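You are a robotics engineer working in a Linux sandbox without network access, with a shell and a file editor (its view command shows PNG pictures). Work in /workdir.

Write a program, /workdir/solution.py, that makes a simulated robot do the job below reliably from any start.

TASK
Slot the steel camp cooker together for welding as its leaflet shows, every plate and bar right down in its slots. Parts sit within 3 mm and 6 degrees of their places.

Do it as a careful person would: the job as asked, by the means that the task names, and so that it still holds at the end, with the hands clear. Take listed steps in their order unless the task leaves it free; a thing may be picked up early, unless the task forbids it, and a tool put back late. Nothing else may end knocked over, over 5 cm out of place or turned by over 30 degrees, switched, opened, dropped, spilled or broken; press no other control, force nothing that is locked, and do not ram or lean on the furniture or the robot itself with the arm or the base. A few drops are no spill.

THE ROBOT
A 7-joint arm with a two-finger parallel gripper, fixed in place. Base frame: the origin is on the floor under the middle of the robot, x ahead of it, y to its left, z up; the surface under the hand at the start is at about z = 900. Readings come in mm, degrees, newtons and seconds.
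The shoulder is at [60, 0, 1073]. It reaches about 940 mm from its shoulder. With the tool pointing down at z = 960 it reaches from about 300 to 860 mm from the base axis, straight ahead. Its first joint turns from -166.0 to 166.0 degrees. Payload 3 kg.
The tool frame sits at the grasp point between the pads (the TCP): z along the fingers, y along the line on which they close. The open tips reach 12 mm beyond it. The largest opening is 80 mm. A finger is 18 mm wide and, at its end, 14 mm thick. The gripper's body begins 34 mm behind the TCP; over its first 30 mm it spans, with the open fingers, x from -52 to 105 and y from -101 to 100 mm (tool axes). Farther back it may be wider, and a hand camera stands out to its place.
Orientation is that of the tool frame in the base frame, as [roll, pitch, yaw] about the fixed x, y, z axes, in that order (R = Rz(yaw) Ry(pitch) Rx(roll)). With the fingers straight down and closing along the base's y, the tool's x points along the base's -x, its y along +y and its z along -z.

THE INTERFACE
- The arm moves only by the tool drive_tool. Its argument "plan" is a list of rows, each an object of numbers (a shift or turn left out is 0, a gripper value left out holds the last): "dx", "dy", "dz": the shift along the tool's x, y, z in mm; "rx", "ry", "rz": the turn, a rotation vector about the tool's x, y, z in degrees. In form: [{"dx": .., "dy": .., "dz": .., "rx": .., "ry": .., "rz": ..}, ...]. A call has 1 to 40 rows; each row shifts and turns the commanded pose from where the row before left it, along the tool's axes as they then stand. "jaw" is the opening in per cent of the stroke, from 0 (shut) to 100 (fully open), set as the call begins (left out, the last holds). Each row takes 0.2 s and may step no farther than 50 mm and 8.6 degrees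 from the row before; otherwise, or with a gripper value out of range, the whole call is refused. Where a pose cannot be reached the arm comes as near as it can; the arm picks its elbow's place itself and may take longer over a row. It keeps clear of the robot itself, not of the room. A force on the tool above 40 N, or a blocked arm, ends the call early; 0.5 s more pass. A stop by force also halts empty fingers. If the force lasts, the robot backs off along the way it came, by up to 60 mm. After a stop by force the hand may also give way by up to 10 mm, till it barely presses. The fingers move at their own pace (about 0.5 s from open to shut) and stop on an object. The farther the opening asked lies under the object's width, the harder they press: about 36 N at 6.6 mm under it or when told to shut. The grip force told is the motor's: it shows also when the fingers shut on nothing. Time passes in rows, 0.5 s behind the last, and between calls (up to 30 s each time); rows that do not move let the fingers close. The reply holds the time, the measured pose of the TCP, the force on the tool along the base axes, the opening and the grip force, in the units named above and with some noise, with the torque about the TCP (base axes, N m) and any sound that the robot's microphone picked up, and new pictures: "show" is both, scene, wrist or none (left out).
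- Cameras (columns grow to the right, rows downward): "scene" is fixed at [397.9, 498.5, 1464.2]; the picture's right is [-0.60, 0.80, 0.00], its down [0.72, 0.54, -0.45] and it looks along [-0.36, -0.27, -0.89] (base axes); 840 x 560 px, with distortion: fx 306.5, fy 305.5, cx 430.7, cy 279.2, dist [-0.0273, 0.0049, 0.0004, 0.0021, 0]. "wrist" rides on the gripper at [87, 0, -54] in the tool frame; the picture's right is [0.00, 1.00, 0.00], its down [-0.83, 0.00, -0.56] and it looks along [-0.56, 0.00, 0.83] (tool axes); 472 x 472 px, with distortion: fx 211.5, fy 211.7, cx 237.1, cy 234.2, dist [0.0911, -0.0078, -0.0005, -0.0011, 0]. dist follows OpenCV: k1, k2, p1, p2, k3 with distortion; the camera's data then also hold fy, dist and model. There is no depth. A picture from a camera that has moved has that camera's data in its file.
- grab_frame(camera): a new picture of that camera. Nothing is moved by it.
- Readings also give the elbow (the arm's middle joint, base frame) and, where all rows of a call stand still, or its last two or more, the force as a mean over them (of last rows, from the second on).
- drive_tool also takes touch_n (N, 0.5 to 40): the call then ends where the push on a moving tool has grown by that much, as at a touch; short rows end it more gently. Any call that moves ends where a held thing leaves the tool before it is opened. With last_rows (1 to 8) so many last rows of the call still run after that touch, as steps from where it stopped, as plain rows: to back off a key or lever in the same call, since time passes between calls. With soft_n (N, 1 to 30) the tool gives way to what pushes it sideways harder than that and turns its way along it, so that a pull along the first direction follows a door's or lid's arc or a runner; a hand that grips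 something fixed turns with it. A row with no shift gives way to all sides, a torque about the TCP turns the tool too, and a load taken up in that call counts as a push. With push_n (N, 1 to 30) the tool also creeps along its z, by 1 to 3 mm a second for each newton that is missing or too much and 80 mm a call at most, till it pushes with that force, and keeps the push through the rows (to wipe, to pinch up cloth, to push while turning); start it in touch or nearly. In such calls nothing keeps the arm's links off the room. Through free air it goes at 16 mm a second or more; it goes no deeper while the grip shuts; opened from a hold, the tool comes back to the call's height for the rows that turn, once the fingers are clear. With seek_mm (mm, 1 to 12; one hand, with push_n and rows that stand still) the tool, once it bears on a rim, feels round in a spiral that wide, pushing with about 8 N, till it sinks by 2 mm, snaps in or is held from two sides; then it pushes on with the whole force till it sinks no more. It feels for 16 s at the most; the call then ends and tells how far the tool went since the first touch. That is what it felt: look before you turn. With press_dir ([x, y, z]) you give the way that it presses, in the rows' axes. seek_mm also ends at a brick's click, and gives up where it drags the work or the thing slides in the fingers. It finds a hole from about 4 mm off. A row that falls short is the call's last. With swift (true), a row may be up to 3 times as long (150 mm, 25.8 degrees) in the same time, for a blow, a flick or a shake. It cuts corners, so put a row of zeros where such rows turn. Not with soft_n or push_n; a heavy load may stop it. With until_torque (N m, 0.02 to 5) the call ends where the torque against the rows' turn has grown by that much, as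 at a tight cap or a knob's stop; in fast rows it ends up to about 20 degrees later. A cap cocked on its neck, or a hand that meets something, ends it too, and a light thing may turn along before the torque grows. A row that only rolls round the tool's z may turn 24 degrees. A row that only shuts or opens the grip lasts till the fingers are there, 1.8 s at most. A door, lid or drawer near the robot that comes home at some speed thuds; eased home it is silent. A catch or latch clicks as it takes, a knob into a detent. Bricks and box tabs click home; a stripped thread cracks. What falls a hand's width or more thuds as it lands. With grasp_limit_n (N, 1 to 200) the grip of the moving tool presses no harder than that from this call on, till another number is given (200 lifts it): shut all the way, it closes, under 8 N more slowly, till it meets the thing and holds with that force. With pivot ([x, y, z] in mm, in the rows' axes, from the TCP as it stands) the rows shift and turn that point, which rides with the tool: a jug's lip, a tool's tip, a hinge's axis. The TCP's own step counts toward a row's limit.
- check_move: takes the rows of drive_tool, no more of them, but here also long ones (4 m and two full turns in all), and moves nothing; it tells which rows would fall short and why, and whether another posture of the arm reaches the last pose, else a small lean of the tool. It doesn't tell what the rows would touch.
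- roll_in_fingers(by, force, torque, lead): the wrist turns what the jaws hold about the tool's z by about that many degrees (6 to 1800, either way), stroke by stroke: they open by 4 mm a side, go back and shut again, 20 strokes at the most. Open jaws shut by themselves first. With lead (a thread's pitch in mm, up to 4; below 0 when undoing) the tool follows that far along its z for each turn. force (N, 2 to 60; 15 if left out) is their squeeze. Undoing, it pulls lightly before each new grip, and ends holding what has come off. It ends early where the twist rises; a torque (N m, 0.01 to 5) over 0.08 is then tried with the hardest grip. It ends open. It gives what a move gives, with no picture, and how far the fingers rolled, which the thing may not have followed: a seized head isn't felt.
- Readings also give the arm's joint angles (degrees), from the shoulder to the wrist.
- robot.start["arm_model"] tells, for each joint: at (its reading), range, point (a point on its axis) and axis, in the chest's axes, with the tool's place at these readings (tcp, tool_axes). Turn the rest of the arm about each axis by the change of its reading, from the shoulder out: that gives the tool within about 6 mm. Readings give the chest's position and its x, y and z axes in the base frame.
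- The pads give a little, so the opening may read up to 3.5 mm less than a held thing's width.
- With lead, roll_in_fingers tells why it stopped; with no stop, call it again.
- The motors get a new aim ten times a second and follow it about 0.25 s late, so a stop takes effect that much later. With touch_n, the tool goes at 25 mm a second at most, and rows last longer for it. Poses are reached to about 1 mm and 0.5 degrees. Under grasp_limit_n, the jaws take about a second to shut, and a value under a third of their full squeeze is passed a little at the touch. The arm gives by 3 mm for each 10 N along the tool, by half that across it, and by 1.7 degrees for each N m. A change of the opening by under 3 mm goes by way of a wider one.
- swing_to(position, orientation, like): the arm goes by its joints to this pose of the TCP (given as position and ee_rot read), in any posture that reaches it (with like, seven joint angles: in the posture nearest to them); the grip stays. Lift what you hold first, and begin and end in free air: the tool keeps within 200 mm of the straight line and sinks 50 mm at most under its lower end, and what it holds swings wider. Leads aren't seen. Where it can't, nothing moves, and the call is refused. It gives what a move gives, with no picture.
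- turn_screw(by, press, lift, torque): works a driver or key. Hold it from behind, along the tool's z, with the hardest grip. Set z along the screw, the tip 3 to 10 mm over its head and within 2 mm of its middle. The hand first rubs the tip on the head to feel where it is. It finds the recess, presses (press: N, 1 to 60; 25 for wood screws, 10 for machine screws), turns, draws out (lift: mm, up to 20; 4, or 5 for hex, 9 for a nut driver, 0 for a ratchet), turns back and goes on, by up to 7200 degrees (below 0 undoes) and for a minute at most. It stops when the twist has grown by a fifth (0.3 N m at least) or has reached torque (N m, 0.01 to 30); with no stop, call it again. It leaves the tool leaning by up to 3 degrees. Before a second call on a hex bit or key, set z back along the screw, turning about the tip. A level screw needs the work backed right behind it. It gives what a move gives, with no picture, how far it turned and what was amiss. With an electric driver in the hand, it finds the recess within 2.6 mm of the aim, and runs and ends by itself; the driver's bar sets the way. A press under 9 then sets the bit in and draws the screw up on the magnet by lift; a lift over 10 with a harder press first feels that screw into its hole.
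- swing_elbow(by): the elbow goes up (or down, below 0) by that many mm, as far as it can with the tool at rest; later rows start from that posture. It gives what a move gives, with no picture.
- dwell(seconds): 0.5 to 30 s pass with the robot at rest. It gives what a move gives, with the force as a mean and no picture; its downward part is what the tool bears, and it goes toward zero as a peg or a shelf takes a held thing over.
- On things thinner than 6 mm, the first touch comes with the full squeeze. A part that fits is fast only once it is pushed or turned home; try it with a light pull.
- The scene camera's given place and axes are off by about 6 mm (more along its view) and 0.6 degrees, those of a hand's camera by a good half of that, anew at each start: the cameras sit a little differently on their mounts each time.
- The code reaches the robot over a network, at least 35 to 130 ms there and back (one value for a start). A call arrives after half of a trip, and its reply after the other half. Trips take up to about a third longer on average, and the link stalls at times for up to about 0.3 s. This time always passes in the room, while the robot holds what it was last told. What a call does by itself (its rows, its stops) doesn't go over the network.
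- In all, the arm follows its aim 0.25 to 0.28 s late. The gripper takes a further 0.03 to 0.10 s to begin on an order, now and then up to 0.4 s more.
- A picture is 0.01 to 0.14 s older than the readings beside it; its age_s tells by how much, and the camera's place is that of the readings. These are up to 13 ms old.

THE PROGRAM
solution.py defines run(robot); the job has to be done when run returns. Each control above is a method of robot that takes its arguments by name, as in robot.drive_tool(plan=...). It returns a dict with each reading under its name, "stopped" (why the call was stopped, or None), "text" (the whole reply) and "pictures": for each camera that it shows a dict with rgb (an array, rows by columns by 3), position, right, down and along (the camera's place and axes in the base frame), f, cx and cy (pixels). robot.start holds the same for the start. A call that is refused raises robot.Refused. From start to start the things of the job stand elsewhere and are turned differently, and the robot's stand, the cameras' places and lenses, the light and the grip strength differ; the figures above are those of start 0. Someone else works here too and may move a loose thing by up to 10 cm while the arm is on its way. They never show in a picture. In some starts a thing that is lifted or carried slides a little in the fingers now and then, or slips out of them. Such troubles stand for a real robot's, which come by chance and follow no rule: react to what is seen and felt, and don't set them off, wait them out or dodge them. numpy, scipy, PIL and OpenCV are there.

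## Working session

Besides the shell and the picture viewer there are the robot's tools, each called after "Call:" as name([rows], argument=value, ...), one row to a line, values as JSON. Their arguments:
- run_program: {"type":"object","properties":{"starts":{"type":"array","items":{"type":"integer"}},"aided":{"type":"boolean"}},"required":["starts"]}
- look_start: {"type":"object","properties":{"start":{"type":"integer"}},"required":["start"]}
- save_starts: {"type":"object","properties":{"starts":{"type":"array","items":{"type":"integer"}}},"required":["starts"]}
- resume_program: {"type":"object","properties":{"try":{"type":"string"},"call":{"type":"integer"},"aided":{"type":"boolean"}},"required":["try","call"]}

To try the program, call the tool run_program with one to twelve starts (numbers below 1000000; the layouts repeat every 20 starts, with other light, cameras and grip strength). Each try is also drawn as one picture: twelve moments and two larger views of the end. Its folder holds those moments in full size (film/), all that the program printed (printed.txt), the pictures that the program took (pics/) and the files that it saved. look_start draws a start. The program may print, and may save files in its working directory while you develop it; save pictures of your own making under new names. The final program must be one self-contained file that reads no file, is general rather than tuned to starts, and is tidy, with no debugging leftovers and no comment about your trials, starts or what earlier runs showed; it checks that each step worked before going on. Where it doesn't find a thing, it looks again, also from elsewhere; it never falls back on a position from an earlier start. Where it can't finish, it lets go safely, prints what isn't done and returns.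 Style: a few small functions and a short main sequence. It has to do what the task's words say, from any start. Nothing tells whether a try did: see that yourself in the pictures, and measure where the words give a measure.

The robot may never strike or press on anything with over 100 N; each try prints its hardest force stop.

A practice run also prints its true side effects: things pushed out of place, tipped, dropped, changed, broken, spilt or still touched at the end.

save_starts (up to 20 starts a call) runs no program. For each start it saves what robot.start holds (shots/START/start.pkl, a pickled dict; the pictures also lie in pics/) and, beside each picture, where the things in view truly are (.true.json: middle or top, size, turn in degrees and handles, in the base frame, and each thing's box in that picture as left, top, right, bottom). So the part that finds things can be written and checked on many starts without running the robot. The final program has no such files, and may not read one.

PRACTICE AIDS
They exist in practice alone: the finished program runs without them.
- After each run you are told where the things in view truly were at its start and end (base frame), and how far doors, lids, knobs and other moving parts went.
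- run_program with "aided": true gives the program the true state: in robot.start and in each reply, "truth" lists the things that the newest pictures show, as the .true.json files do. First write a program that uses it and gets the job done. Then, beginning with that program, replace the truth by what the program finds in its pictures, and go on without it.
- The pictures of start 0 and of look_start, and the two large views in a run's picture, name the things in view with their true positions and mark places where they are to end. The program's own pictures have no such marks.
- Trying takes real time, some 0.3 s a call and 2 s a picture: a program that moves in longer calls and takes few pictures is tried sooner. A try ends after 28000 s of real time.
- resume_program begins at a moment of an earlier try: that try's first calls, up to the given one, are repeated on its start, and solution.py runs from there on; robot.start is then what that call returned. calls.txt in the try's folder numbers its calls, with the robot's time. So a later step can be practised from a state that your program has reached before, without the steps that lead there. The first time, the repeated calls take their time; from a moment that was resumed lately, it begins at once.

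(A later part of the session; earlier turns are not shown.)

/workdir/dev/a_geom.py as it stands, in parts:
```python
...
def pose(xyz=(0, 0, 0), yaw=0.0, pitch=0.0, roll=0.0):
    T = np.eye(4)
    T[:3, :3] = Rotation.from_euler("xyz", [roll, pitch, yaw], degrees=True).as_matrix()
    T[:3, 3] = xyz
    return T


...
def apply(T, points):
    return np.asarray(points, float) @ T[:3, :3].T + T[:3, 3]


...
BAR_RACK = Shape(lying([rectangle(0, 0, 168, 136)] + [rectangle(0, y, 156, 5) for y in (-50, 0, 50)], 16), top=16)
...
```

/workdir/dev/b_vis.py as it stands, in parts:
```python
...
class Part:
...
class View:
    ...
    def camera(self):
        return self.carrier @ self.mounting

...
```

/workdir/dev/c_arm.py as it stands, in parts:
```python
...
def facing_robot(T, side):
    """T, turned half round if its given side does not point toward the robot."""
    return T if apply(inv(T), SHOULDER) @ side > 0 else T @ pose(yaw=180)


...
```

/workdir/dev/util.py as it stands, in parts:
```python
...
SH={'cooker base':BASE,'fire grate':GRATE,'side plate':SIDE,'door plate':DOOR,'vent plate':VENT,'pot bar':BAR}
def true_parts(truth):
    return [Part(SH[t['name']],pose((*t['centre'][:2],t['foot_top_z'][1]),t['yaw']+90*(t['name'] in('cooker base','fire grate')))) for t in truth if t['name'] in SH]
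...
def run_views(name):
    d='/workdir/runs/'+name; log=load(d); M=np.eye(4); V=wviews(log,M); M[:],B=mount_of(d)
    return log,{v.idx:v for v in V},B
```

```bash
cd /workdir/dev; cat e_job.py; cat x_drop.py; cat rec.py; cat util.py
```

```text
# ---------------------------------------------------------------- handling a part

# Palm, wrist and camera with a margin, as corners of boxes in the tool frame.
HAND_BOXES = [((-36, -110, -105), (36, 110, -33)), ((-60, -55, -200), (60, 55, -55)), ((30, -32, -105), (126, 32, -38))]
GRIP_DEPTH = {GRATE: 9, SIDE: 24, VENT: 24, DOOR: 24, BAR: -0.5, FLAT_BAR: -9}


def awkwardness(T, obstacles):
    """How bad a tool pose is: near the end of the arm's reach or of the wrist's turn, or against something."""
    local = apply(inv(T), obstacles)
    hits = sum(((local > low) & (local < high)).all(1).sum() for low, high in HAND_BOXES)
    turn = abs(wrist_angle(T) + 45)
    return 2 * hits + max(0, stretch(raised(T, 25)) - 706) + 5 * max(0, turn - 157) + 0.002 * turn


def best_grip(part, places, obstacles, bumps):
    """The grip (the tool in the part's frame) and the one of the places that suit the arm best.

    Bumps are tool poses at which the hand has met something.
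    """
    choices = []
    shifts = (0, -12, 12, -24, 24) if part.shape in (GRATE, FLAT_BAR) else (0,)
    leans = (0,) if part.shape is FLAT_BAR else (0, 7, -7, 14, -14, 20, -20)
    for shift, yaw, lean, place in itertools.product(shifts, (0, 180), leans, places):
        depth = min(GRIP_DEPTH[part.shape] - 0.12 * abs(lean), 24 - 0.4 * abs(lean))
        grip = hand_at((shift, 0, -depth), yaw, lean)
        palms = np.array([apply(T, (20, 0, -80))[:2] for T in [part.at @ grip, *bumps]])
        cost = awkwardness(part.at @ grip, obstacles) + awkwardness(place @ grip, obstacles)
        cost += 2 * np.maximum(0, 40 - norm(palms[1:] - palms[0], axis=1)).sum()
        choices.append((cost + 0.3 * abs(shift) + 0.2 * abs(lean) - 0.05 * lean, grip, place))
    note(' plan', min(c[0] for c in choices), fmt(min(choices, key=lambda choice: choice[0])[1]))  #DBG
    return min(choices, key=lambda choice: choice[0])[1:]


class Hand:
    """Takes, carries and sets down parts. Held is the pose of the part in the fingers, in the tool frame."""

    def __init__(self, arm):
        self.arm, self.part, self.held, self.bumps = arm, None, None, []

    @property
    def carried(self):
        return self.arm.tool @ self.held

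    def holds(self):
        """Whether the part is still in the fingers. If it has gone, it is taken to be where it was last."""
        if self.part and abs(self.arm.opening - self.part.shape.width) > 2.5:
            self.part.at, self.part = self.carried, None
        return self.part is not None

    def check(self):
        if not self.holds():
            raise Trouble("it is not in the fingers")

    def approach(self, part, grip, parts):
        """Comes down to the grip with open fingers, looking at the part on the way."""
        self.arm.grip(part.shape.width + 15)
        self.arm.travel(within_reach(raised(part.at @ grip, max(60, BENCH_Z + 150 - part.at[2, 3])), 712))
        for height in (30, 0, 0):
            seen = Part(part.shape, part.at)
            agreement = refine([self.arm.look()], seen, [p for p in parts if p is not part], (1.5, 3, 0.5, 0.3, 0.1, 2))
            note(' pick fit', fmt(seen.at), round(agreement, 2))  #DBG
            if agreement < GOOD_FIT - 0.1:
                raise Trouble("it is no longer where it was")
            part.at = seen.at
            if not self.arm.steer(within_reach(raised(part.at @ grip, height), 715), pace=3.5, touch_n=5):
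                self.bumps.append(self.arm.tool)
                raise Trouble("the hand met something")

    def close_on(self, part, grip):
        self.arm.grip(0)
        note(' closed', offset(part.at @ grip, self.arm.tool), self.arm.load, self.arm.opening)  #DBG
        self.part, self.held = part, inv(grip)
        self.held = self.held @ twist(offset(self.carried, part.at) * (1, 0, 1, 0, 1, 0))
        self.check()

    def carry(self, over, doubt=1):
        """Takes the part to a pose over its place and sees from two sides whether it has slid in the fingers."""
        arm, shape, views = self.arm, self.part.shape, []
        arm.rise(30)
        for aside in (14, 0):
            self.check()
            goal = within_reach(over @ pose((aside, 0, aside)) @ inv(self.held), 712)
            arm.drive(goal, pace=4, touch_n=6) if views else arm.travel(goal, shape.height)
            views.append(arm.look())
        self.check()
        views[0].carrier, views[0].hand = views[1].carrier, views[1].hand
        guesses = [Part(shape, self.carried @ pose((0, 0, -slid))) for slid in np.arange(0, 38, 2.5)]
        agreement = [refine(views, guess, [], (0.5 * doubt, 0.2, 2, 0.05, 0.2 * doubt, 0.05)) for guess in guesses]
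        agreement[0] += 0.05
        note(' in hand', offset(self.carried, guesses[np.argmax(agreement)].at), round(max(agreement), 2), 'true', truth_offset(arm, self.carried), arm.opening, len(arm.robot.log))  #DBG
        self.held = self.held @ twist(offset(self.carried, guesses[np.argmax(agreement)].at) * (1, 0, 1, 0, 1, 0))
        return views[1]

    def set_down(self, place):
        """Lifts the part just over a place nearby, lowers it till it stands there and lets go."""
        top = max(self.carried[2, 3], place[2, 3]) + 5
        for at in (self.carried, place):
            self.arm.steer(within_reach(raised(at, top - at[2, 3]) @ inv(self.held), 715), pace=4, touch_n=15)
            self.check()
        self.arm.touch(raised(self.arm.tool, place[2, 3] - top - 6))
        self.check()
        self.let_go()

    def let_go(self):
        part, self.part = self.part, None
        part.at = self.carried
        note(' let go', fmt(part.at), self.arm.load)  #DBG
        self.arm.grip(part.shape.width + 5)


class Insertion:
    """Lowers the part in the hand into the slots at its place; entry is how far it travels in them."""

    def __init__(self, hand, place, entry):
        self.hand, self.arm, self.place, self.entry = hand, hand.arm, place, entry
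        self.foot = pose((0, 0, -hand.part.shape.height))
        self.lag, self.weight = offset(self.arm.tool, self.arm.aim), self.arm.load

    @property
    def miss(self):
        return offset(self.place @ self.foot, self.hand.carried @ self.foot)

    @property
    def push(self):
        return (self.arm.load - self.weight)[:3]

    def move(self, *shifts, pace=1.5, touch_n=18):
        mouth = apply(self.place @ self.foot, (0, 0, self.entry))
        goals = [within_reach(self.place @ pose(shift) @ inv(self.hand.held), 713, mouth) for shift in shifts]
        free = self.arm.drive(*[goal @ twist(self.lag) for goal in goals], pace=pace, rest=3, touch_n=touch_n)
        self.hand.check()
        return free

    def line_up(self):
        """Bobs over the slots, making up for the arm's lag, till the part's foot is right over them."""
        for i, height in enumerate((15, 10, 6, 9, 6, 9, 6, 9, 6, 9, 6)):
            if not self.move((0, 0, self.entry + height), pace=3, touch_n=6):
                raise Trouble("it met something over its slots")
            x, y, _, _, _, yaw = abs(self.miss)
            if i > 1 and x < 0.8 and y + 0.7 * yaw < 0.4:
                break
            self.lag += 0.6 * (offset(self.arm.tool, self.arm.aim) - self.lag)
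        self.weight = self.arm.load
        note('  at', i, self.miss, self.weight)  #DBG

    def feel(self, level):
        """Slides the part about under a light push till it sinks. Returns where it did."""
        for x, way in itertools.product((0, 2.5, -2.5, 4.5, -4.5), (-1, 1)):
            self.move((*self.miss[:2], level + 2), (x, 0, level + 2))
            for y in way * np.array([0.3, 1, 2, 3, 4, 5]):
                if norm(self.push[:2]) > 6:
                    break
                self.move((x, y, level - 2.5))
                note('  probe', x, y, self.miss, self.push)  #DBG
                if self.push[2] < 3 and self.miss[2] < level - 1.3:
                    return self.miss[:2]
        raise Trouble("it does not enter its slots")

    def seat(self):
        self.line_up()
        shift = (0, 0)
        for _ in range(6):
            self.move(*[(*shift, height) for height in np.linspace(self.miss[2], -6, 6)], touch_n=7)
            note('  down', self.miss, self.push)  #DBG
            if self.miss[2] < 4:
                self.move((*self.miss[:2], self.miss[2] - 4))
                note('  press', self.miss, self.push)  #DBG
                self.arm.drive(pose(self.push * (0.15, 0.15, 0.2)) @ self.arm.aim, pace=1.5, rest=3)
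                return
            shift = self.feel(self.miss[2])
        raise Trouble("it sticks in its slots")


# ---------------------------------------------------------------- a bar that has fallen over

def fingertips_on(arm, spot, drop):
    """Sets the shut fingers down on what lies at most drop under the tool pose spot."""
    arm.grip(0)
    arm.travel(raised(spot, BENCH_Z + 150 - spot[2, 3]))
    if not (arm.steer(spot, pace=3.5, touch_n=5) and arm.touch(raised(spot, -drop))):
        raise Trouble("the fingertips did not get to it")


def drag_clear(arm, bar, grip, obstacles):
    """If the bar leans or lies too near to something, pulls it away under the fingertips. Returns whether it did."""
    level = upright(bar.at)
    x, y, z = apply(inv(level), obstacles).T
    near = y[(abs(x - grip[0, 3]) < 16) & (abs(y) < 42) & (z > -1)]
    if len(near) == 0:
        return False
    away = -np.sign(near.sum())
    fingertips_on(arm, level @ pose((0, away * max(0, 17 - abs(near).min()), 22)) @ grip, 35)
    pressed = raised(arm.aim, -2.5)
    pulled = pose(35 * away * level[:3, 1] - (0, 0, 25 * abs(bar.at[2, 1]))) @ pressed
    arm.drive(pressed, pulled, pace=2, touch_n=20)
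    note(' dragged', arm.load)  #DBG
    return True


def tip_up(arm, wall, grip):
    """Rolls a bar that lies before the wall (at y > 0 in its frame) up onto its edge, against the wall."""
    fingertips_on(arm, wall @ pose((0, 85, 12)) @ grip, 16)
    arm.drive(raised(arm.aim, 0.8))
    if not arm.touch(pose(-47 * wall[:3, 1]) @ arm.tool) or offset(wall, arm.tool)[1] > 50:
        raise Trouble("it could not be pushed up to the rack")
    note(' pushed', offset(wall, arm.tool))  #DBG
    arc = [(0, 28.5 * np.cos(a) + 2 * np.sin(a) - 30, 27.5 * np.sin(a)) for a in np.radians(np.arange(0, 91, 10))]
    arm.drive(*[pose(wall[:3, :3] @ shift) @ arm.aim for shift in arc], pace=1.5, touch_n=25)


# ---------------------------------------------------------------- the job

# The leaflet's order. Seat: the part's pose on the base. Entry: how far it travels in its slots.
Step = namedtuple("Step", "name shape seat entry")
STEPS = [Step("grate", GRATE, pose((0, 0, 23)), 7),
         Step("first side plate", SIDE, pose((0, 55, 100)), 11),
         Step("second side plate", SIDE, pose((0, -55, 100)), 11),
         Step("vent plate", VENT, pose((55, 0, 100), 90), 100),
         Step("door plate", DOOR, pose((-55, 0, 100), 90), 100),
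         Step("first pot bar", BAR, pose((30, 0, 113), 90), 17),
         Step("second pot bar", BAR, pose((0, 0, 113), 90), 17),
         Step("third pot bar", BAR, pose((-30, 0, 113), 90), 17)]


class Cooker:
    def __init__(self, arm):
        self.arm, self.hand = arm, Hand(arm)
        self.base, views = find_base(arm)
        self.base.at = facing_robot(self.base.at, (-1, 0, 0))
        self.loose, self.mounted = find_parts(arm, self.base, views), []
        middle_bar = [part for part in self.loose if part.shape is BAR][1]
        self.rack = Part(BAR_RACK, facing_robot(raised(upright(middle_bar.at), BAR.rim - BAR.top), (0, 1, 0)))

    def others(self, part):
        return [other for other in [self.base, self.rack, *self.loose, *self.mounted] if other is not part]

    def obstacles(self, part):
        return np.vstack([apply(other.at, other.shape.points) for other in self.others(part)])

    def look_around(self, part):
        if not self.hand.holds():
            self.arm.rise(30)
            self.arm.grip(60)
        return [self.arm.look_at(np.r_[part.at[:2, 3], BASE.top], *how) for how in CLOSER_LOOK]

    def find_again(self, views, part):
        seen, others = Part(part.shape, upright(part.at)), self.others(part)
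        search(views, seen, others, (2, 2, 20, 0, 0, 0), 1.0)
        if part.shape in (BAR, FLAT_BAR):
            seen = find_stray(views, (BAR, FLAT_BAR), part.at[:3, 3], others, self.rack)
        elif fit(views, seen, others) < GOOD_FIT:
            seen = find_stray(views, (part.shape,), part.at[:3, 3], others, self.rack)
        if seen is None:
            raise Trouble("it is not to be seen where it can be picked up")
        part.shape, part.at = seen.shape, seen.at
        note(' found', part.shape is FLAT_BAR, fmt(part.at))  #DBG

    def stand_up(self, bar):
        """Lays a fallen bar before the rack, with its slots toward it, and tips it up."""
        wall = self.rack.at @ pose((0, BAR_RACK.width / 2, -BAR_RACK.height))
        place = wall @ pose((0, 40, FLAT_BAR.height), 180)
        grip, _ = best_grip(bar, [place], self.obstacles(bar), self.hand.bumps)
        if drag_clear(self.arm, bar, grip, self.obstacles(bar)):
            raise Trouble("it had to be pulled clear")
        self.hand.approach(bar, raised(grip, 8), self.others(bar))
        self.arm.touch(raised(upright(bar.at) @ grip, -6))
        self.arm.rise(1.2)
        self.hand.close_on(bar, grip)
        self.arm.rise(30)
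        self.arm.travel(raised(place @ grip, 30))
        self.hand.set_down(place)
        self.arm.rise(30)
        tip_up(self.arm, wall, pose(yaw=180) @ pose((-grip[0, 3], 0, 0)) @ grip)
        self.arm.rise(30)
        bar.shape, bar.at = BAR, wall @ pose((0, BAR.width / 2, BAR.height))

    def take_deeper(self, bar, grip):
        """Too little of a bar stands over its rack for a safe grip: stands it on the rack and takes it lower down."""
        x, y, z = offset(self.rack.at, bar.at)[:3]
        if z < 25 and abs(x) < 100 and abs(y) < 95:
            aside = np.clip(y - 12 * np.sign(y - 10), -60, 60) - y
            self.hand.set_down(pose(self.rack.at[:3, :3] @ (0, aside, BAR.height - z)) @ bar.at)
        else:
            self.hand.let_go()
        self.arm.steer(bar.at @ raised(grip, -15.5), pace=2, touch_n=4)
        self.hand.close_on(bar, raised(grip, -15.5))

    def pick(self, part, step, views):
        """Takes the part. Returns its seat on the base, the way round that suits the grip."""
        obstacles = self.obstacles(part)
        if part.shape is GRATE:
            obstacles = np.vstack([obstacles, clutter(views, part.at[:3, 3])])
        places = [self.base.at @ step.seat @ pose(yaw=yaw) for yaw in (0, 180)]
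        grip, place = best_grip(part, places, obstacles, self.hand.bumps)
        self.hand.approach(part, grip, self.others(part))
        self.hand.close_on(part, grip)
        if part.shape is BAR:
            self.take_deeper(part, grip)
        return inv(self.base.at) @ place

    def follow_base(self):
        """Looks whether the base has been moved, and takes what is built on it along."""
        views, was = self.look_around(self.base), self.base.at
        seen = Part(BASE, was)
        if fit(views, seen, self.mounted) < GOOD_FIT:
            seen.at = next(likely_places(views, BASE, was[:3, 3], 260))
            seen.at = min((seen.at @ pose(yaw=yaw) for yaw in range(0, 360, 90)), key=lambda T: abs(offset(was, T)[5]))
            fit(views, seen, [Part(part.shape, seen.at @ inv(was) @ part.at) for part in self.mounted])
        move = offset(was, seen.at) * (1, 1, 0, 0, 0, 1)
        note(' follow base', move)  #DBG
        for part in [self.base, *self.mounted] if norm(move) > 1 else []:
            part.at = was @ twist(move) @ inv(was) @ part.at

    def put_in(self, seat, entry, doubt):
        view = self.hand.carry(raised(self.base.at @ seat, entry + 36), doubt)
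        seen, carried = Part(BASE, self.base.at), Part(self.hand.part.shape, self.hand.carried)
        agreement = refine([view], seen, [carried, *self.mounted], (2, 2, 0, 0, 0, 1))
        note(' base moved', offset(self.base.at, seen.at), round(agreement, 2))  #DBG
        if doubt == 1 and (agreement < 0.45 or norm(offset(self.base.at, seen.at)) > 2):
            raise Trouble("the base seems to have moved")
        Insertion(self.hand, self.base.at @ seat, entry).seat()
        self.hand.let_go()
        self.arm.rise(50)

    def put_back(self, part):
        self.hand.carry(raised(part.at, part.shape.sunk + 36))
        Insertion(self.hand, part.at, part.shape.sunk).seat()
        self.hand.let_go()

    def is_seated(self, views, part, step):
        seen = Part(step.shape, self.base.at @ step.seat)
        agreement = refine(views, seen, self.others(part), (2, 2, 2, 2, 2, 2))
        error = offset(self.base.at @ step.seat, seen.at)
        note(' placed', error, round(agreement, 2))  #DBG
        return agreement > GOOD_FIT and norm(error[:3]) < 2.5 and norm(error[3:]) < 4

    def attempt(self, part, step, again):
        """One go at a step, from whatever state the last one left. Returns whether the part is seated."""
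        if self.hand.holds():
            self.hand.carry(raised(self.base.at @ self.seat, step.entry + 36))
            self.follow_base()
            self.put_in(self.seat, step.entry, doubt=5)
        else:
            views = self.look_around(part) if again or part.shape is GRATE else []
            if again and self.is_seated(views, part, step):
                return True
            if views:
                self.find_again(views, part)
            if part.shape is FLAT_BAR:
                if any(other.shape is BAR for other in self.loose):
                    raise Trouble("it has fallen over and is left till the standing bars are out of the way")
                self.stand_up(part)
            self.seat = self.pick(part, step, views)
            self.put_in(self.seat, step.entry, doubt=1)
        return self.is_seated([self.arm.look()], part, step)

    def mount(self, step):
        part, self.hand.bumps = None, []
        note(step.name, 'call', len(self.arm.robot.log), 't', self.arm.now['time'])  #DBG
        for _ in range(8):
            again = part is not None and part.shape is step.shape
            if not again:
                part = min(self.loose, key=lambda p: (p.shape is not step.shape, norm(p.at[:3, 3] - SHOULDER)))
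            try:
                if self.attempt(part, step, again or part.shape is FLAT_BAR):
                    part.at = self.base.at @ step.seat
                    self.loose.remove(part)
                    return self.mounted.append(part)
            except Trouble as trouble:
                print(f"{step.name}: {trouble}")
                note('TROUBLE', trouble, len(self.arm.robot.log))  #DBG
        if self.hand.holds():
            self.put_back(part)
        raise Trouble(f"the {step.name} could not be put in")


def run(robot):
    robot = Rec(robot)  #DBG
    try:
        arm = Arm(robot)
        cooker = Cooker(arm)
        for step in STEPS:
            cooker.mount(step)
        views = cooker.look_around(cooker.base)
        note('final')  #DBG
        print([bool(cooker.is_seated(views, part, step)) for part, step in zip(cooker.mounted, STEPS)])
    except Trouble as trouble:
        print(trouble)
    finally:  #DBG
        robot.save()  #DBG

# harness: opens the fingers during the carry, to practise the recovery
_travel, _mount = Arm.travel, Cooker.mount
DROPS = [0]; RNG = [None]
def travel(self, goal, load=0.0):
    if RNG[0] is None: RNG[0] = np.random.default_rng(int(abs(self.mounting[0, 3]) * 1000) + SEED)
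    if load == BAR.height and self.opening < 10 and DROPS[0] > 0:
        DROPS[0] -= 1
        h = RNG[0].uniform(0, HMAX)
        top = raised(self.aim, 1110 - self.aim[2, 3])
        if h < 150: self.drive(within_reach(raised(self.aim, h), 705))
        else:
            f = (h - 150) / 100
            self.drive(within_reach(top, 705), within_reach(top @ twist(f * offset(top, raised(goal, 1110 - goal[2, 3]))), 705))
        self.grip(7); self.grip(0); note('DROP', round(h)); print('DROP', round(h))
        raise Trouble('dropped')
    return _travel(self, goal, load)
def mount(self, step):
    DROPS[0] = NDROP
    return _mount(self, step)
_fa = Cooker.find_again
def find_again(self, views, part):
    tr = {tuple(t['centre']): t for r in self.arm.robot.log[-16:] for t in r[2].get('truth') or [] if t['name'] == 'pot bar' and r[2]['pictures']}
    note(' TRUE', len(self.arm.robot.log), [(t['centre'], apply(inv(self.rack.at), t['centre']).round(), t.get('tilt')) for t in tr.values() if t['centre'][2] not in (919, 1024)])
    return _fa(self, views, part)
Arm.travel, Cooker.mount, Cooker.find_again = travel, mount, find_again

class Rec:
    """development only: records every call"""
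    def __init__(s,robot):
        s._r=robot; s.start=robot.start; s.Refused=robot.Refused; s.log=[('start',{},s._slim(robot.start))]; s.truth={}
    def _slim(s,r):
        import copy
        r=dict(r); r['pictures']={k:dict(v,rgb=cv2.imencode('.png',np.ascontiguousarray(v['rgb']))[1]) for k,v in r.get('pictures',{}).items()}
        return r
    def __getattr__(s,n):
        f=getattr(s._r,n)
        def g(**kw):
            r=f(**kw); s.log.append((n,kw,s._slim(r))); return r
        return g
    def save(s):
        import pickle
        pickle.dump(s.log,open('log.pkl','wb'))
        open('notes.txt','w').write('\n'.join(NOTES)+'\n')
NOTES=[]
np.set_printoptions(suppress=True,linewidth=200,precision=2)
def note(*a): NOTES.append(' '.join(map(str,a)))
def fmt(T): return np.r_[T[:3,3],Rotation.from_matrix(T[:3,:3]).as_euler('xyz',degrees=True)].round(2)
SH={'cooker base':BASE,'fire grate':GRATE,'side plate':SIDE,'door plate':DOOR,'vent plate':VENT,'pot bar':BAR}
def true_parts(truth):
    return [Part(SH[t['name']],pose((*t['centre'][:2],t['foot_top_z'][1]),t['yaw']+90*(t['name'] in('cooker base','fire grate')))) for t in truth if t['name'] in SH and 'yaw' in t]
def truth_offset(arm,T):
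    tr=[t for t in arm.now.get('truth') or [] if t['name'] in SH and t['name']!='cooker base']
    if not tr: return None
    t=min(tr,key=lambda t:norm(apply(inv(T),t['centre'])+(0,0,SH[t['name']].height/2)))
    return apply(inv(T),t['centre'])+(0,0,SH[t['name']].height/2), t.get('tilt')
import pickle,glob,sys,time,os
for f in sorted(glob.glob('/workdir/dev/[a-f]_*.py')): exec(compile(open(f).read(),f,'exec'))
def load(d):
    log=pickle.load(open(d+'/log.pkl','rb'))
    for n,kw,r in log:
        for p in r.get('pictures',{}).values(): p['rgb']=cv2.imdecode(p['rgb'],1)
    return log
def tool_of(r): return pose(r['position'],*r['ee_rot'][::-1])
def wviews(log,M):
    out=[];last=None
    M[:]=inv(tool_of(log[0][2]))@camera_of(log[0][2]['pictures']['wrist'])
    for i,(n,kw,r) in enumerate(log):
        if 'position' in r: last=r
        if 'wrist' in r.get('pictures',{}):
            v=View(r['pictures']['wrist'],tool_of(last),last['opening'],M); v.truth=r.get('truth'); v.idx=i; out.append(v)
    return out
SH={'cooker base':BASE,'fire grate':GRATE,'side plate':SIDE,'door plate':DOOR,'vent plate':VENT,'pot bar':BAR}
def true_parts(truth):
    return [Part(SH[t['name']],pose((*t['centre'][:2],t['foot_top_z'][1]),t['yaw']+90*(t['name'] in('cooker base','fire grate')))) for t in truth if t['name'] in SH]
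def draw(view,parts,f=2,hand=True,gain=1.0):
    im=cv2.resize(np.clip(view.rgb*gain,0,255).astype(np.uint8)[...,::-1],None,fx=f,fy=f,interpolation=cv2.INTER_CUBIC)
    for p in list(parts)+(view.hand if hand else []):
        P=apply(p.at,p.shape.points); s=view.sees(P,parts)
        for u in view.project(P[s]):
            cv2.circle(im,tuple(np.round(((u+.5)*f-.5)*16).astype(int).tolist()),12,(0,255,0) if p in view.hand else (0,0,255),-1,cv2.LINE_AA,4)
    return im
def tile(ims,n,name):
    ims=list(ims)
    while len(ims)%n: ims.append(np.zeros_like(ims[0]))
    cv2.imwrite('/workdir/pics/'+name,np.vstack([np.hstack(ims[i:i+n]) for i in range(0,len(ims),n)]))
def fmt(T): return np.r_[T[:3,3],Rotation.from_matrix(T[:3,:3]).as_euler('xyz',degrees=True)].round(2)
np.set_printoptions(suppress=True,linewidth=200,precision=2)
import json
def start_truth(s):
    tr={}
    for f in sorted(glob.glob(f'/workdir/shots/{s}/pics/*.true.json')):
        for t in json.load(open(f))['things']: tr[(t['name'],tuple(np.round(t['centre'])))]=t
    return list(tr.values())
def note(*a): print(*a)
Part.name=property(lambda p:[k for k,v in SH.items() if v is p.shape][0])
import re
def mount_of(d):
    l=[x for x in open(d+'/notes.txt') if x.startswith('base [')][-1]
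    a,b=[np.array(g.split(),float) for g in re.findall(r'\[(.*?)\]',l)]
    return pose(b[:3],*b[:2:-1]),pose(a[:3],*a[:2:-1])
def run_views(name):
    d='/workdir/runs/'+name; log=load(d); M=np.eye(4); V=wviews(log,M); M[:],B=mount_of(d)
    return log,{v.idx:v for v in V},B
```

```bash
cd /workdir/runs; ls; grep -nE "TRUE|stray|found|TROUBLE|DROP|STOP| row|base \[" 014_start13/notes.txt | cut -c1-230 | head -120
```

```text
002_start0
003_start0
004_start0
005_start0
006_start0
006_start1
006_start10
006_start11
006_start13
006_start15
006_start17
006_start19
006_start6
006_start8
007_start3
008_start0
008_start1
008_start11
008_start15
008_start6
008_start8
009_start1
009_start15
010_start1
010_start15
011_start11
011_start13
011_start16
011_start17
011_start2
011_start21
012_start0
013_start0
014_start0
014_start13
3:base [533.77 -97.71 925.46   0.    -0.     6.75] 0.74 [ 78.87  -2.12 -39.49 -34.67  -0.34  89.5 ]
4: row [ 536.68   99.92 1014.71   -0.04   -0.01   89.93] 0.73
5: row [ 537.     91.07 1003.59   -0.05   -0.01   89.53] 0.33
6: row [ 596.45  100.01 1003.75   -0.01    0.08   89.98] 0.49
7: row [ 656.59  100.43 1004.18   -0.03    0.03   90.  ] 0.62
8: row [ 661.   -288.51  935.15   -0.01    0.02   90.13] 0.74
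9: row [739.95 -57.29 929.79   0.08   0.01 158.77] 0.73
12: TRUE 60 []
13: found False [740.22 -57.96 928.69  -0.02  -0.01 158.95]
22:  STOP stopped in row 9: the force on the tool changed by as much as  [521.6 -99.2 946.5 180.  -14.    6.7] [-0.9   0.3  -2.   -0.04  0.09  0.04]
33:  STOP stopped in row 10: the force on the tool changed by as much as [521.6 -99.7 941.4 180.  -13.9   7. ] [-0.9   1.1  -1.7   0.05  0.04 -0.02]
35:  STOP stopped in row 4: the force on the tool changed by as much as  [521.7 -99.6 941.  179.7 -14.    7. ] [ 0.    1.9   0.   -0.05  0.09 -0.01]
48:  STOP stopped in row 19: the force on the tool changed by as much as [ 528.   -42.8 1001.7 -180.     0.  -173.4] [ 0.8   0.3  -3.4   0.01  0.04  0.  ]
62:  STOP stopped in row 20: the force on the tool changed by as much as [ 540.2 -152.3 1002.2 -180.     0.2 -173.3] [-0.3   0.6  -3.9   0.03  0.    0.  ]
76:  STOP stopped in row 34: the force on the tool changed by as much as [ 588.6  -91.9 1001.9  179.9   -0.2  -83.3] [ 0.1   0.1  -1.7   0.12  0.04  0.08]
90:  STOP stopped in row 35: the force on the tool changed by as much as [ 479.1 -103.2 1001.4 -179.9    0.1  -83.4] [-0.2   1.   -0.5   0.13  0.05  0.02]
101:  STOP stopped in row 10: the force on the tool changed by as much as [ 573.5 -290.5  946.3 -179.9    0.1  -89.9] [ 0.2  -0.1   0.5   0.08  0.    0.01]
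104:DROP 145
105:TROUBLE dropped 231
107: TRUE 249 [([573.0, -290.0, 931.0], array([-1., 39., 14.]), 0)]
108:  stray False [ 570.82 -286.02  935.91   -0.01    0.01   90.1 ] 0.7 1.11
109:  stray False [ 570.82 -286.03  935.91    0.01   -0.01  -89.9 ] 0.7 1.11
110:  stray False [ 573.28 -289.86  944.05   -0.02   -0.03   90.29] 0.86 1.32
111:  stray False [ 573.28 -289.83  944.06    0.02    0.03  -89.71] 0.87 1.34
112:  stray True [ 575.32 -277.81  901.95   -0.     -0.     90.11] 0.93 1.25
113:  stray True [ 575.36 -277.76  901.98    0.      0.    -89.9 ] 0.98 1.31
114: found False [ 573.28 -289.83  944.06    0.02    0.03  -89.71]
122:DROP 95
123:TROUBLE dropped 267
125: TRUE 285 [([573.0, -290.0, 931.0], array([-1., 39., 14.]), 0)]
126:  stray False [ 572.59 -289.97  944.32   -0.03   -0.05   91.36] 0.87 1.33
127:  stray False [ 572.59 -289.96  944.32    0.03    0.05  -88.64] 0.88 1.35
128:  stray False [ 570.48 -289.22  952.05   -0.14    0.08   91.39] 0.66 1.03
129:  stray False [ 570.48 -289.08  952.02    0.14   -0.07  -88.6 ] 0.66 1.04
130:  stray True [ 596.97 -301.8   905.03   -0.      0.     89.61] 0.77 1.1
131:  stray True [ 597.67 -301.68  907.     -0.      0.    -90.28] 0.77 1.09
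132: found False [ 572.59 -289.96  944.32    0.03    0.05  -88.64]
143:  STOP stopped in row 25: the force on the tool changed by as much as [ 563.3  -93.3 1021.9  179.7   -0.1  -83.3] [ 0.4  -1.    0.5   0.02  0.    0.05]
154:  STOP stopped in row 10: the force on the tool changed by as much as [ 600.7 -290.5  946.6 -180.     0.3  -90.1] [ 0.3  -0.3   0.3  -0.1   0.    0.01]
157:DROP 109
158:TROUBLE dropped 343
160: TRUE 361 [([601.0, -290.0, 931.0], array([-1., 11., 14.]), 0)]
161:  stray False [ 602.91 -290.63  936.55    0.02    0.07   89.72] 0.67 1.1
162:  stray False [ 602.91 -290.63  936.54   -0.02   -0.07  -90.27] 0.67 1.1
163:  stray True [ 575.21 -301.85  908.08    0.     -0.     90.24] 0.89 1.19
164:  stray True [ 575.25 -301.85  908.08   -0.     -0.    -89.83] 0.97 1.27
165:  stray True [ 597.46 -301.85  905.      0.     -0.     89.92] 0.97 1.28
166:  stray True [ 597.5  -301.97  904.92   -0.     -0.    -90.12] 0.86 1.17
167:  stray True [ 580.61 -301.41  916.57   -0.     -0.05   90.03] 0.95 1.25
168: found True [ 597.46 -301.85  905.      0.     -0.     89.92]
169:TROUBLE it has fallen over and is left till the standing bars are out of the way 361
175:  STOP stopped in row 8: the force on the tool changed by as much as  [ 649.5 -289.5  947.2 -179.9    0.2  -90.1] [ 0.9   0.5   0.9   0.02  0.01 -0.02]
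178:DROP 14
179:TROUBLE dropped 382
181: TRUE 400 [([601.0, -290.0, 931.0], array([-1., 11., 14.]), 0), ([649.0, -290.0, 931.0], array([ -2., -37.,  14.]), 0)]
182:  stray False [ 601.87 -290.27  936.39    0.      0.     89.72] 0.73 1.16
183:  stray False [ 601.87 -290.29  936.39   -0.     -0.    -90.28] 0.72 1.15
184:  stray False [ 651.33 -290.35  936.81    0.01    0.05   89.79] 0.7 1.13
185:  stray False [ 651.33 -290.35  936.81   -0.01   -0.05  -90.21] 0.7 1.13
186: found False [ 601.87 -290.27  936.39    0.      0.     89.72]
191:TROUBLE it is no longer where it was 409
193: TRUE 427 [([601.0, -290.0, 931.0], array([-1., 11., 14.]), 0), ([649.0, -290.0, 931.0], array([ -2., -37.,  14.]), 0)]
194:  stray False [ 603.04 -290.43  936.73    0.02    0.05   89.7 ] 0.59 1.01
195:  stray False [ 603.04 -290.45  936.75   -0.02   -0.06  -90.3 ] 0.6 1.03
196:  stray False [ 600.86 -290.35  944.86   -0.04    0.02   89.87] 0.82 1.29
197:  stray False [ 600.87 -290.42  944.88    0.04   -0.01  -90.12] 0.82 1.29
198:  stray False [ 649.19 -290.31  945.12   -0.02   -0.05   89.77] 0.88 1.34
199:  stray False [ 649.2  -290.29  945.14    0.02    0.06  -90.23] 0.88 1.33
200:  stray True [ 577.02 -302.11  905.99   -0.     -0.     90.12] 0.77 1.07
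201:  stray True [ 574.98 -301.99  908.02    0.     -0.    -89.85] 0.94 1.24
202:  stray True [ 628.58 -302.15  901.94   -0.      0.01   89.92] 0.83 1.13
203:  stray True [ 628.53 -300.96  902.02    0.     -0.01  -90.01] 0.94 1.24
204:  stray True [ 663.8  -301.85  908.05    0.      0.     91.26] 0.77 1.07
205:  stray True [ 664.   -301.8   908.04    0.     -0.    -88.68] 0.72 1.01
206:  stray True [ 579.89 -301.33  916.46   -0.     -0.06   89.97] 0.95 1.25
207:  stray True [ 580.37 -301.3   916.48   -0.      0.06  -90.11] 0.95 1.25
208: found False [ 649.19 -290.31  945.12   -0.02   -0.05   89.77]
219:  STOP stopped in row 24: the force on the tool changed by as much as [ 533.5  -96.5 1023.6  180.     0.1  -83.3] [ 0.3  -0.5   0.    0.07  0.    0.04]
226: TRUE 476 [([601.0, -290.0, 931.0], array([-1., 11., 14.]), 0)]
227:  stray True [ 575.71 -297.42  907.08    0.01    0.     90.1 ] 0.91 1.21
228:  stray True [ 576.43 -274.48  903.98    0.      0.    -89.86] 0.81 1.11
229:  stray True [ 580.54 -301.03  916.71    0.     -0.03   89.91] 0.94 1.24
230:  stray True [ 580.47 -301.01  916.73   -0.      0.03  -89.98] 0.94 1.24
231: found True [ 580.54 -301.03  916.71    0.     -0.03   89.91]
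233:  STOP stopped in row 22: the force on the tool changed by as much as [ 581.2 -299.9  928.3 -179.8   -0.3   89.8] [ 0.2   0.5  -0.3  -0.02  0.01 -0.02]
235:TROUBLE it had to be pulled clear 483
237: TRUE 501 [([644.0, -290.0, 918.0], array([ -2., -32.,   1.]), 90)]
238:  stray True [ 598.36 -300.04  907.99    0.     -0.     90.19] 0.87 1.16
239:  stray True [ 643.17 -290.1   918.12   -0.     -0.12   92.09] 0.69 1.17
240:  stray True [ 643.19 -290.51  917.3     0.05    0.08  -87.83] 0.61 1.09
241:  stray True [ 594.85 -301.12  916.62    0.      0.04  -90.05] 0.92 1.22
242:  stray True [ 643.85 -290.31  927.14    0.     -0.07   91.69] 0.55 1.03
243:  stray True [ 643.86 -285.96  927.33   -0.01    0.07  -88.2 ] 0.53 1.01
244: found True [ 594.85 -301.12  916.62    0.      0.04  -90.05]
246:  STOP stopped in row 23: the force on the tool changed by as much as [ 598.5 -300.8  928.6 -179.8   -0.1  -90. ] [ 0.1  -0.3   0.1  -0.01  0.02  0.03]
247:  STOP stopped in row 7: the force on the tool passed its limit at 40 [ 603.5 -301.3  928.2  180.     0.   -89.9] [-0.3   0.5   0.8   0.02 -0.03  0.02]
249:TROUBLE it had to be pulled clear 508
251: TRUE 526 [([644.0, -290.0, 918.0], array([ -2., -32.,   1.]), 90)]
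252:  stray True [ 597.68 -300.38  905.02   -0.     -0.01   90.39] 0.92 1.21
253:  stray True [ 649.37 -300.55  904.04    0.     -0.    -90.74] 0.75 1.23
254:  stray True [ 643.28 -290.36  917.68   -0.01   -0.16   91.88] 0.68 1.15
255:  stray True [ 643.38 -290.32  917.09    0.04    0.14  -88.07] 0.58 1.06
256:  stray True [ 644.64 -290.85  926.63    0.02   -0.09   91.27] 0.6 1.08
257:  stray True [ 644.78 -290.62  926.55   -0.02    0.07  -88.63] 0.55 1.03
258: found True [ 649.37 -300.55  904.04    0.     -0.    -90.74]
260:  STOP stopped in row 5: the force on the tool changed by as much as  [ 656.5 -300.7  932.1 -179.9    0.   -90.7] [ 0.8   0.6   0.2   0.01  0.   -0.03]
262:TROUBLE it had to be pulled clear 533
264: TRUE 551 [([649.0, -291.0, 918.0], array([ -3., -37.,   1.]), 90)]
265:  stray True [ 594.84 -300.55  905.      0.      0.     90.11] 1.0 1.29
266:  stray True [ 594.81 -300.62  905.     -0.     -0.    -89.87] 1.0 1.29
267:  stray True [ 624.82 -299.85  904.98   -0.      0.     90.11] 0.85 1.17
268:  stray True [ 624.83 -300.61  904.99    0.     -0.    -89.88] 0.93 1.25
269:  stray True [ 573.33 -301.56  907.02   -0.     -0.    -91.83] 0.71 1.01
270:  stray True [ 647.95 -291.3   916.55    0.03    0.05  -89.53] 0.56 1.04
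271:  stray True [ 601.36 -301.35  916.57    0.      0.04  -89.65] 0.75 1.02
272: found True [ 594.81 -300.62  905.     -0.     -0.    -89.87]
274:  STOP stopped in row 9: the force on the tool changed by as much as  [ 598.2 -301.3  928.3 -179.9   -0.1  -90.1] [ 0.2  -0.4   0.3  -0.03 -0.01  0.03]
275:  STOP stopped in row 5: the force on the tool passed its limit at 40 [ 599.6 -300.4  928.3  180.     0.   -90. ] [ 0.3  -0.1   0.1   0.01  0.    0.01]
277:TROUBLE it had to be pulled clear 558
279: TRUE 576 [([649.0, -291.0, 918.0], array([ -3., -37.,   1.]), 90)]
```

```bash
cd /workdir/dev; cat t25.py t26.py t27.py show.py t23.py; sed -n 1,87p x_flat.py | head -90
```

```text
from util import *
def fk(m,q):
    T=np.eye(4)
    for a,p,ax,qq in zip(m['at'],m['point'],m['axis'],q):
        T=T@pose(p)@twist(np.r_[0,0,0,np.array(ax)*(qq-a)])@pose(-np.array(p))
    return apply(T,m['tcp'])+(0,0,1073)
for name in sys.argv[1:]:
    log=load('/workdir/runs/'+name); m=log[0][2]['arm_model']; out=[]
    for i,(n,kw,r) in enumerate(log):
        if n=='swing_to':
            P=np.array([fk(m,q) for q in np.linspace(log[i-1][2]['joint angles'],r['joint angles'],21)])
            out.append((round(min(P[0,2],P[-1,2])-P[:,2].min(),1),i))
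    print(sorted(out)[-5:])
from util import *
log,I,B=run_views('011_start16'); ks=[k for k in I if k>266][:4]; vs=[I[k] for k in ks]
C=pose((567.3,439.9,916),135); ims=[]
t=np.arange(-110,110,.5)
for v in vs[:3]:
    P=apply(C,np.dstack(np.meshgrid(t,t,[-1.0]))); im=sample(v.rgb,v.project(P))[...,::-1].clip(0,255).astype(np.uint8).copy()
    for q in range(-100,101,10):
        u=int((q+110)*2); cv2.line(im,(u,215),(u,225 if q%50 else 235),(0,0,255)); cv2.line(im,(215,u),(225 if q%50 else 235,u),(0,0,255))
    ims.append(im)
tile(ims,3,'o.png')
for name,c in (('011_start16',C),('011_start13',pose((612,-290,916),90)),('011_start17',pose((532,334,916),135))):
    log,I,B=run_views(name); vs=list(I.values())[:7]+list(I.values())[-10:]; R=[]
    for L in range(164,182,2):
        for W in range(120,136,2):
            p=Part(Shape(lying([rectangle(0,0,L,W)],16),top=16,rim=8),c); a=refine(vs,p,[],(2,2,1,0,0,1)); R.append((round(a,2),L,W,fmt(p.at)))
    print(sorted(R,key=lambda r:-r[0])[:3])
from util import *
for name in sorted(os.listdir('/workdir/runs')):
    if name[:3] not in('008','010','011'): continue
    log,I,B=run_views(name); vs=list(I.values())[:7]; L=open('/workdir/runs/'+name+'/notes.txt').read().split('\n')
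    bars=[t for v in vs for t in v.truth if t['name']=='pot bar']; c=np.unique([t['centre'] for t in bars],axis=0).mean(0); R=pose((*c[:2],916),bars[0]['yaw'])
    def tint(T,y,z):
        P=apply(T,[(x,y,z) for x in range(-60,61,5)]); c=np.vstack([sample(v.rgb,v.project(P)[None])[0][v.sees(P,[])] for v in vs]); return round(float(np.median(c[:,2]/(c[:,0]+1))),2)
    print(name,'base',tint(B,10,0),'bar top',tint(R,0,18),'rack',tint(R,25,0),'bench',tint(R,120,-16),tint(R,-100,-16))
from util import *
# usage: show.py ncols scale run:idx,idx ...
n,f=int(sys.argv[1]),float(sys.argv[2]); ims=[]
for a in sys.argv[3:]:
    r,ids=a.split(':'); log,I,B=run_views(r)
    for i in map(int,ids.split(',')):
        k=max(j for j in I if j<=i); v=I[k]
        im=draw(v,true_parts(v.truth) if os.environ.get('T') else [],f,False,1.2); cv2.putText(im,f'{r}:{k}',(5,20),0,.6,(0,0,255),2); ims.append(im)
tile(ims,n,'o.png')
from util import *
log=load('/workdir/runs/'+sys.argv[1]); a,b=map(int,sys.argv[2:4])
for i,(n,kw,r) in enumerate(log):
    if a<=i<b and 'position' in r: print(i,n[:5],len(kw.get('plan',[])),r['time'],r['position'],r['ee_rot'],r['joint angles'],r['contact_force'],r['opening'],[k for k in r if k.startswith(('stopped ','out of','sound','heard'))],list(r['pictures']))

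def stand_up(self, part):
    arm = self.arm
    edge = self.rack.at @ pose((0, 68, 0))
    obstacles = np.vstack([apply(other.at, other.shape.points) for other in self.others(part)])
    grip = min([hand_at((0, 0, 9), yaw) for yaw in (0, 180)], key=lambda g: awkwardness(part.at @ g, obstacles) + awkwardness(edge @ g, obstacles))
    arm.grip(42)
    arm.travel(raised(part.at @ grip, 100))
    note('flat fit', refine([arm.look()], part, self.parts, (2, 2, 1, 1, 1, 2)), fmt(part.at))
    arm.steer(raised(part.at @ grip, 8), pace=4, touch_n=5)
    arm.steer(raised(part.at @ grip, -6), pace=1, touch_n=3)
    note('touch', offset(part.at @ grip, arm.tool), arm.load)
    arm.drive(raised(arm.aim, 1.2))
    note('up', offset(part.at @ grip, arm.tool), arm.load)
    self.take(part, grip)
    arm.drive(raised(arm.aim, 30), pace=4)
    place = edge @ pose((0, 40, -12)) @ grip
    arm.travel(raised(place, 30))
    arm.steer(raised(place, 6), pace=3)
    arm.steer(raised(place, -5), pace=1, touch_n=3)
    note('placed', offset(edge, arm.tool), arm.load, arm.opening)
    arm.grip(38)
    arm.drive(raised(arm.aim, 20), pace=6)
    arm.grip(0)
    low = lambda y, z: edge @ pose((0, y, z - 9)) @ grip
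    if OVER == 1.5:
        arm.drive(low(40, -5), pace=1.5, touch_n=3)
        z = offset(edge, arm.tool)[2]
        arm.drive(low(40, z - 2.5), low(52, z - 2.5), pace=2); note('drag', arm.load)
        arm.drive(low(52, z + 40)); arm.look(); tell(arm, edge)
    arm.drive(low(90, 15), low(90, 3), pace=6, touch_n=5)
    arm.drive(low(90, -9), pace=1, touch_n=3)
    z = offset(edge, arm.tool)[2] + 0.5
    note('bench', z)
    arm.drive(low(90, z))
    arm.drive(low(38, z), pace=1.5, touch_n=4)
    note('pushed', offset(edge, arm.tool), arm.load)
    y = offset(edge, arm.tool)[1]
    for A in ((0, 10, 20), (30, 40), (50, 60), (70, 80, 90)):
        arm.drive(*[low(y - 30 + 28.5 * np.cos(a) + 2 * np.sin(a), z + 27.5 * np.sin(a)) for a in np.radians(A)], pace=1.5)
        note('arc', A, offset(edge, arm.tool)[:3], arm.load[:3] @ edge[:3, :3])
    arm.drive(low(16, z + 45), low(4, z + 45), pace=5)
    arm.grip(36)
    arm.look(); tell(arm, edge)
    arm.drive(low(4, z + 17.5), pace=3, touch_n=4)
    arm.grip(0)
    note('gripped', arm.opening, arm.load)
    arm.drive(low(4, z + 22), low(45, z + 22), pace=4)
    arm.drive(low(45, z + 10), pace=1, touch_n=3)
    arm.grip(10)
    arm.drive(raised(arm.aim, 50), pace=6)
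    arm.look(); tell(arm, edge)
    self.held = None

def tell(arm, edge):
    note('truth', len(arm.robot.log) - 1, [(apply(inv(edge), t['centre']), t.get('tilt')) for t in arm.now['truth'] if t['name'] == 'pot bar' and abs(t['centre'][2] - 919) > 0.5])

OVER = 3
def run(robot):
    global OVER
    robot = Rec(robot)
    try:
        arm = Arm(robot); c = Cooker(arm)
        bars = [p for p in c.parts if p.shape is BAR]
        at = raised(upright(bars[1].at), -18)
        c.rack = Part(BAR_RACK, at @ pose(yaw=180 * (apply(inv(at), SHOULDER)[1] < 0)))
        c.mount(STEPS[0]); c.parts.append(c.rack)
        part = min(bars, key=lambda p: norm(p.at[:3, 3] - SHOULDER))
        for OVER in (3, 1.5, 5):
            grip, _ = c.plan(part, STEPS[5], [])
            arm.grip(28); arm.travel(raised(part.at @ grip, 40)); arm.steer(part.at @ grip, pace=4, touch_n=5); c.take(part, grip)
            arm.drive(raised(arm.aim, 40), pace=5)
            T = min([c.rack.at @ pose((0, 50, 70), y) for y in (0, 180)], key=lambda T: norm(offset(T, part.at)[3:]))
            arm.drive(c.rack.at @ pose((0, 30, 0), roll=-15) @ pose((0, -50, 0)) @ inv(c.rack.at) @ T @ grip, pace=6); arm.grip(70); c.held = None
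            for _ in range(2):
                views = c.look_around(part)
                t = arm.now['time']; s = find_stray(views, (BAR, FLAT_BAR), part.at[:3, 3], c.others(part)); arm.drive(); note('cpu', arm.now['time'] - t)
                if s is None: return
                part.shape, part.at = s.shape, upright(s.at)
                note('found', s.shape is FLAT_BAR, fmt(s.at))
                if s.shape is BAR: break
                stand_up(c, part); part.at = c.rack.at @ pose((0, 113, 14))
            if part.shape is not BAR: return
    except Trouble as trouble:
        print(trouble)
    finally:
        robot.save()
```

```bash
cd /workdir/dev; cat > t28.py <<'EOF'
# builds the offline set of look-arounds with a bar out of its slot
from util import *
def cases(name):
    log,I,B=run_views(name); ks=sorted(I)
    first=[t for k in ks[:9] for t in I[k].truth or [] if t['name']=='pot bar']
    c=np.unique([t['centre'] for t in first],axis=0).mean(0); rack=Part(BAR_RACK,facing_robot(pose((*c[:2],916),first[0]['yaw']),(0,1,0)))
    hi=[k for k in ks[9:] if abs(I[k].camera[2,3]-1246)<40 and log[k][2]['opening']>50]
    i=0
    while i+3<len(hi):
        g=hi[i:i+4]
        if g[3]-g[0]<=13:
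            vs=[I[k] for k in g]; tr={(t['name'],tuple(t['centre'])):t for v in vs for t in v.truth or [] if t['name'] in SH}
            stray=[t for t in tr.values() if t['name']=='pot bar' and t['centre'][2] not in (919,1024)]
            if stray:
                others=true_parts([t for t in tr.values() if t not in stray and 'yaw' in t])+[rack]
                yield g[3],vs,stray,others,rack
            i+=4
        else: i+=1
if __name__=='__main__':
    for name in sys.argv[1:]:
        for k,vs,stray,others,rack in cases(name):
            print(name,k,[(apply(inv(rack.at),t['centre']).round(),t.get('tilt')) for t in stray],len(others))
EOF
python t28.py 014_start13 014_start0 011_start16 010_start1 012_start0 013_start0 011_start21 011_start2 2>&1 | tail -60
```

```text
014_start13 248 [(array([ 0., 39., 15.]), 0)] 9
014_start13 284 [(array([ 0., 39., 15.]), 0)] 9
014_start13 360 [(array([ 0., 11., 15.]), 0)] 9
014_start13 399 [(array([ 0., 11., 15.]), 0), (array([  0., -37.,  15.]), 0)] 8
014_start13 426 [(array([ 0., 11., 15.]), 0), (array([  0., -37.,  15.]), 0)] 8
014_start13 475 [(array([ 0., 11., 15.]), 0)] 9
014_start13 500 [(array([  0., -32.,   2.]), 90)] 9
014_start13 525 [(array([  0., -32.,   2.]), 90)] 9
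014_start13 550 [(array([ -1., -37.,   2.]), 90)] 9
014_start13 575 [(array([ -1., -37.,   2.]), 90)] 9
014_start13 600 [(array([ -1., -37.,   2.]), 90)] 9
014_start13 625 [(array([ -1., -37.,   2.]), 90)] 9
014_start13 650 [(array([  0., -58.,   2.]), 90)] 9
014_start0 282 [(array([ 3., 37., 15.]), 0)] 9
014_start0 318 [(array([ 1., 39., 15.]), 0)] 9
014_start0 387 [(array([ 0., 11., 15.]), 0)] 9
014_start0 423 [(array([ 0., 10., 15.]), 0)] 9
014_start0 495 [(array([ -0., -39.,  15.]), 0)] 9
014_start0 531 [(array([  1., -37.,  15.]), 0)] 9
012_start0 105 [(array([-3., 49.,  2.]), 90)] 9
012_start0 181 [(array([ -0., 112.,  -1.]), 0), (array([-2., 64.,  2.]), 90)] 8
012_start0 257 [(array([ 0., 58.,  2.]), 90), (array([ -0.,  90., -14.]), 90)] 8
013_start0 106 [(array([ 1., 37.,  2.]), 90)] 9
013_start0 185 [(array([ -4.,  99., -14.]), 90)] 9
```

```bash
cd /workdir/dev; cat > t29.py <<'EOF'
from util import *
for name,a in (('011_start16',266),('010_start1',282)):
    log,I,B=run_views(name)
    for k in [k for k in I if k>a][:14]:
        print(name,k,I[k].camera[:3,3].round(),log[k][2]['opening'],[(t['centre'],t.get('tilt')) for t in I[k].truth if t['name']=='pot bar' and t['centre'][2] not in (919,1024)])
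EOF
python t29.py; python show.py 4 1 014_start13:351,354,357,360 014_start13:641,644,647,650
```

```text
011_start16 269 [ 486.  540. 1246.] 0.2 [([556.0, 431.0, 918.0], 90)]
011_start16 273 [ 457.  359. 1246.] 0.2 [([556.0, 431.0, 918.0], 90)]
011_start16 277 [ 637.  331. 1246.] 0.2 [([556.0, 431.0, 918.0], 90)]
011_start16 281 [ 666.  511. 1246.] 0.2 [([556.0, 431.0, 918.0], 90)]
011_start16 285 [ 486.  543. 1246.] 0.2 [([556.0, 431.0, 918.0], 90)]
011_start16 289 [ 459.  363. 1246.] 0.2 [([556.0, 431.0, 918.0], 90)]
011_start16 293 [ 640.  335. 1246.] 0.2 [([556.0, 431.0, 918.0], 90)]
011_start16 297 [ 667.  516. 1246.] 0.2 [([556.0, 431.0, 918.0], 90)]
011_start16 301 [ 486.  548. 1246.] 0.2 [([556.0, 431.0, 918.0], 90)]
011_start16 305 [ 460.  368. 1246.] 0.2 [([556.0, 431.0, 918.0], 90)]
011_start16 309 [ 639.  340. 1247.] 0.2 [([556.0, 431.0, 918.0], 90)]
011_start16 313 [ 667.  521. 1246.] 0.2 [([556.0, 431.0, 918.0], 90)]
011_start16 317 [ 490.  548. 1246.] 0.2 [([556.0, 431.0, 918.0], 90)]
011_start16 321 [ 462.  368. 1246.] 0.2 [([556.0, 431.0, 918.0], 90)]
010_start1 286 [ 584.  471. 1208.] 0.0 [([738.0, 447.0, 902.0], 90)]
010_start1 290 [ 580.  343. 1256.] 0.0 [([738.0, 447.0, 902.0], 90)]
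010_start1 294 [ 584.  471. 1208.] 0.0 [([738.0, 447.0, 902.0], 90)]
010_start1 298 [ 579.  342. 1255.] 0.0 [([738.0, 447.0, 902.0], 90)]
010_start1 302 [ 584.  471. 1208.] 0.0 [([738.0, 447.0, 902.0], 90)]
010_start1 306 [ 579.  342. 1255.] 0.0 [([738.0, 447.0, 902.0], 90)]
010_start1 310 [ 584.  472. 1208.] 0.0 [([738.0, 447.0, 902.0], 90)]
010_start1 314 [ 579.  343. 1255.] 0.0 [([738.0, 447.0, 902.0], 90)]
010_start1 318 [ 584.  471. 1209.] 0.0 [([738.0, 447.0, 902.0], 90)]
```

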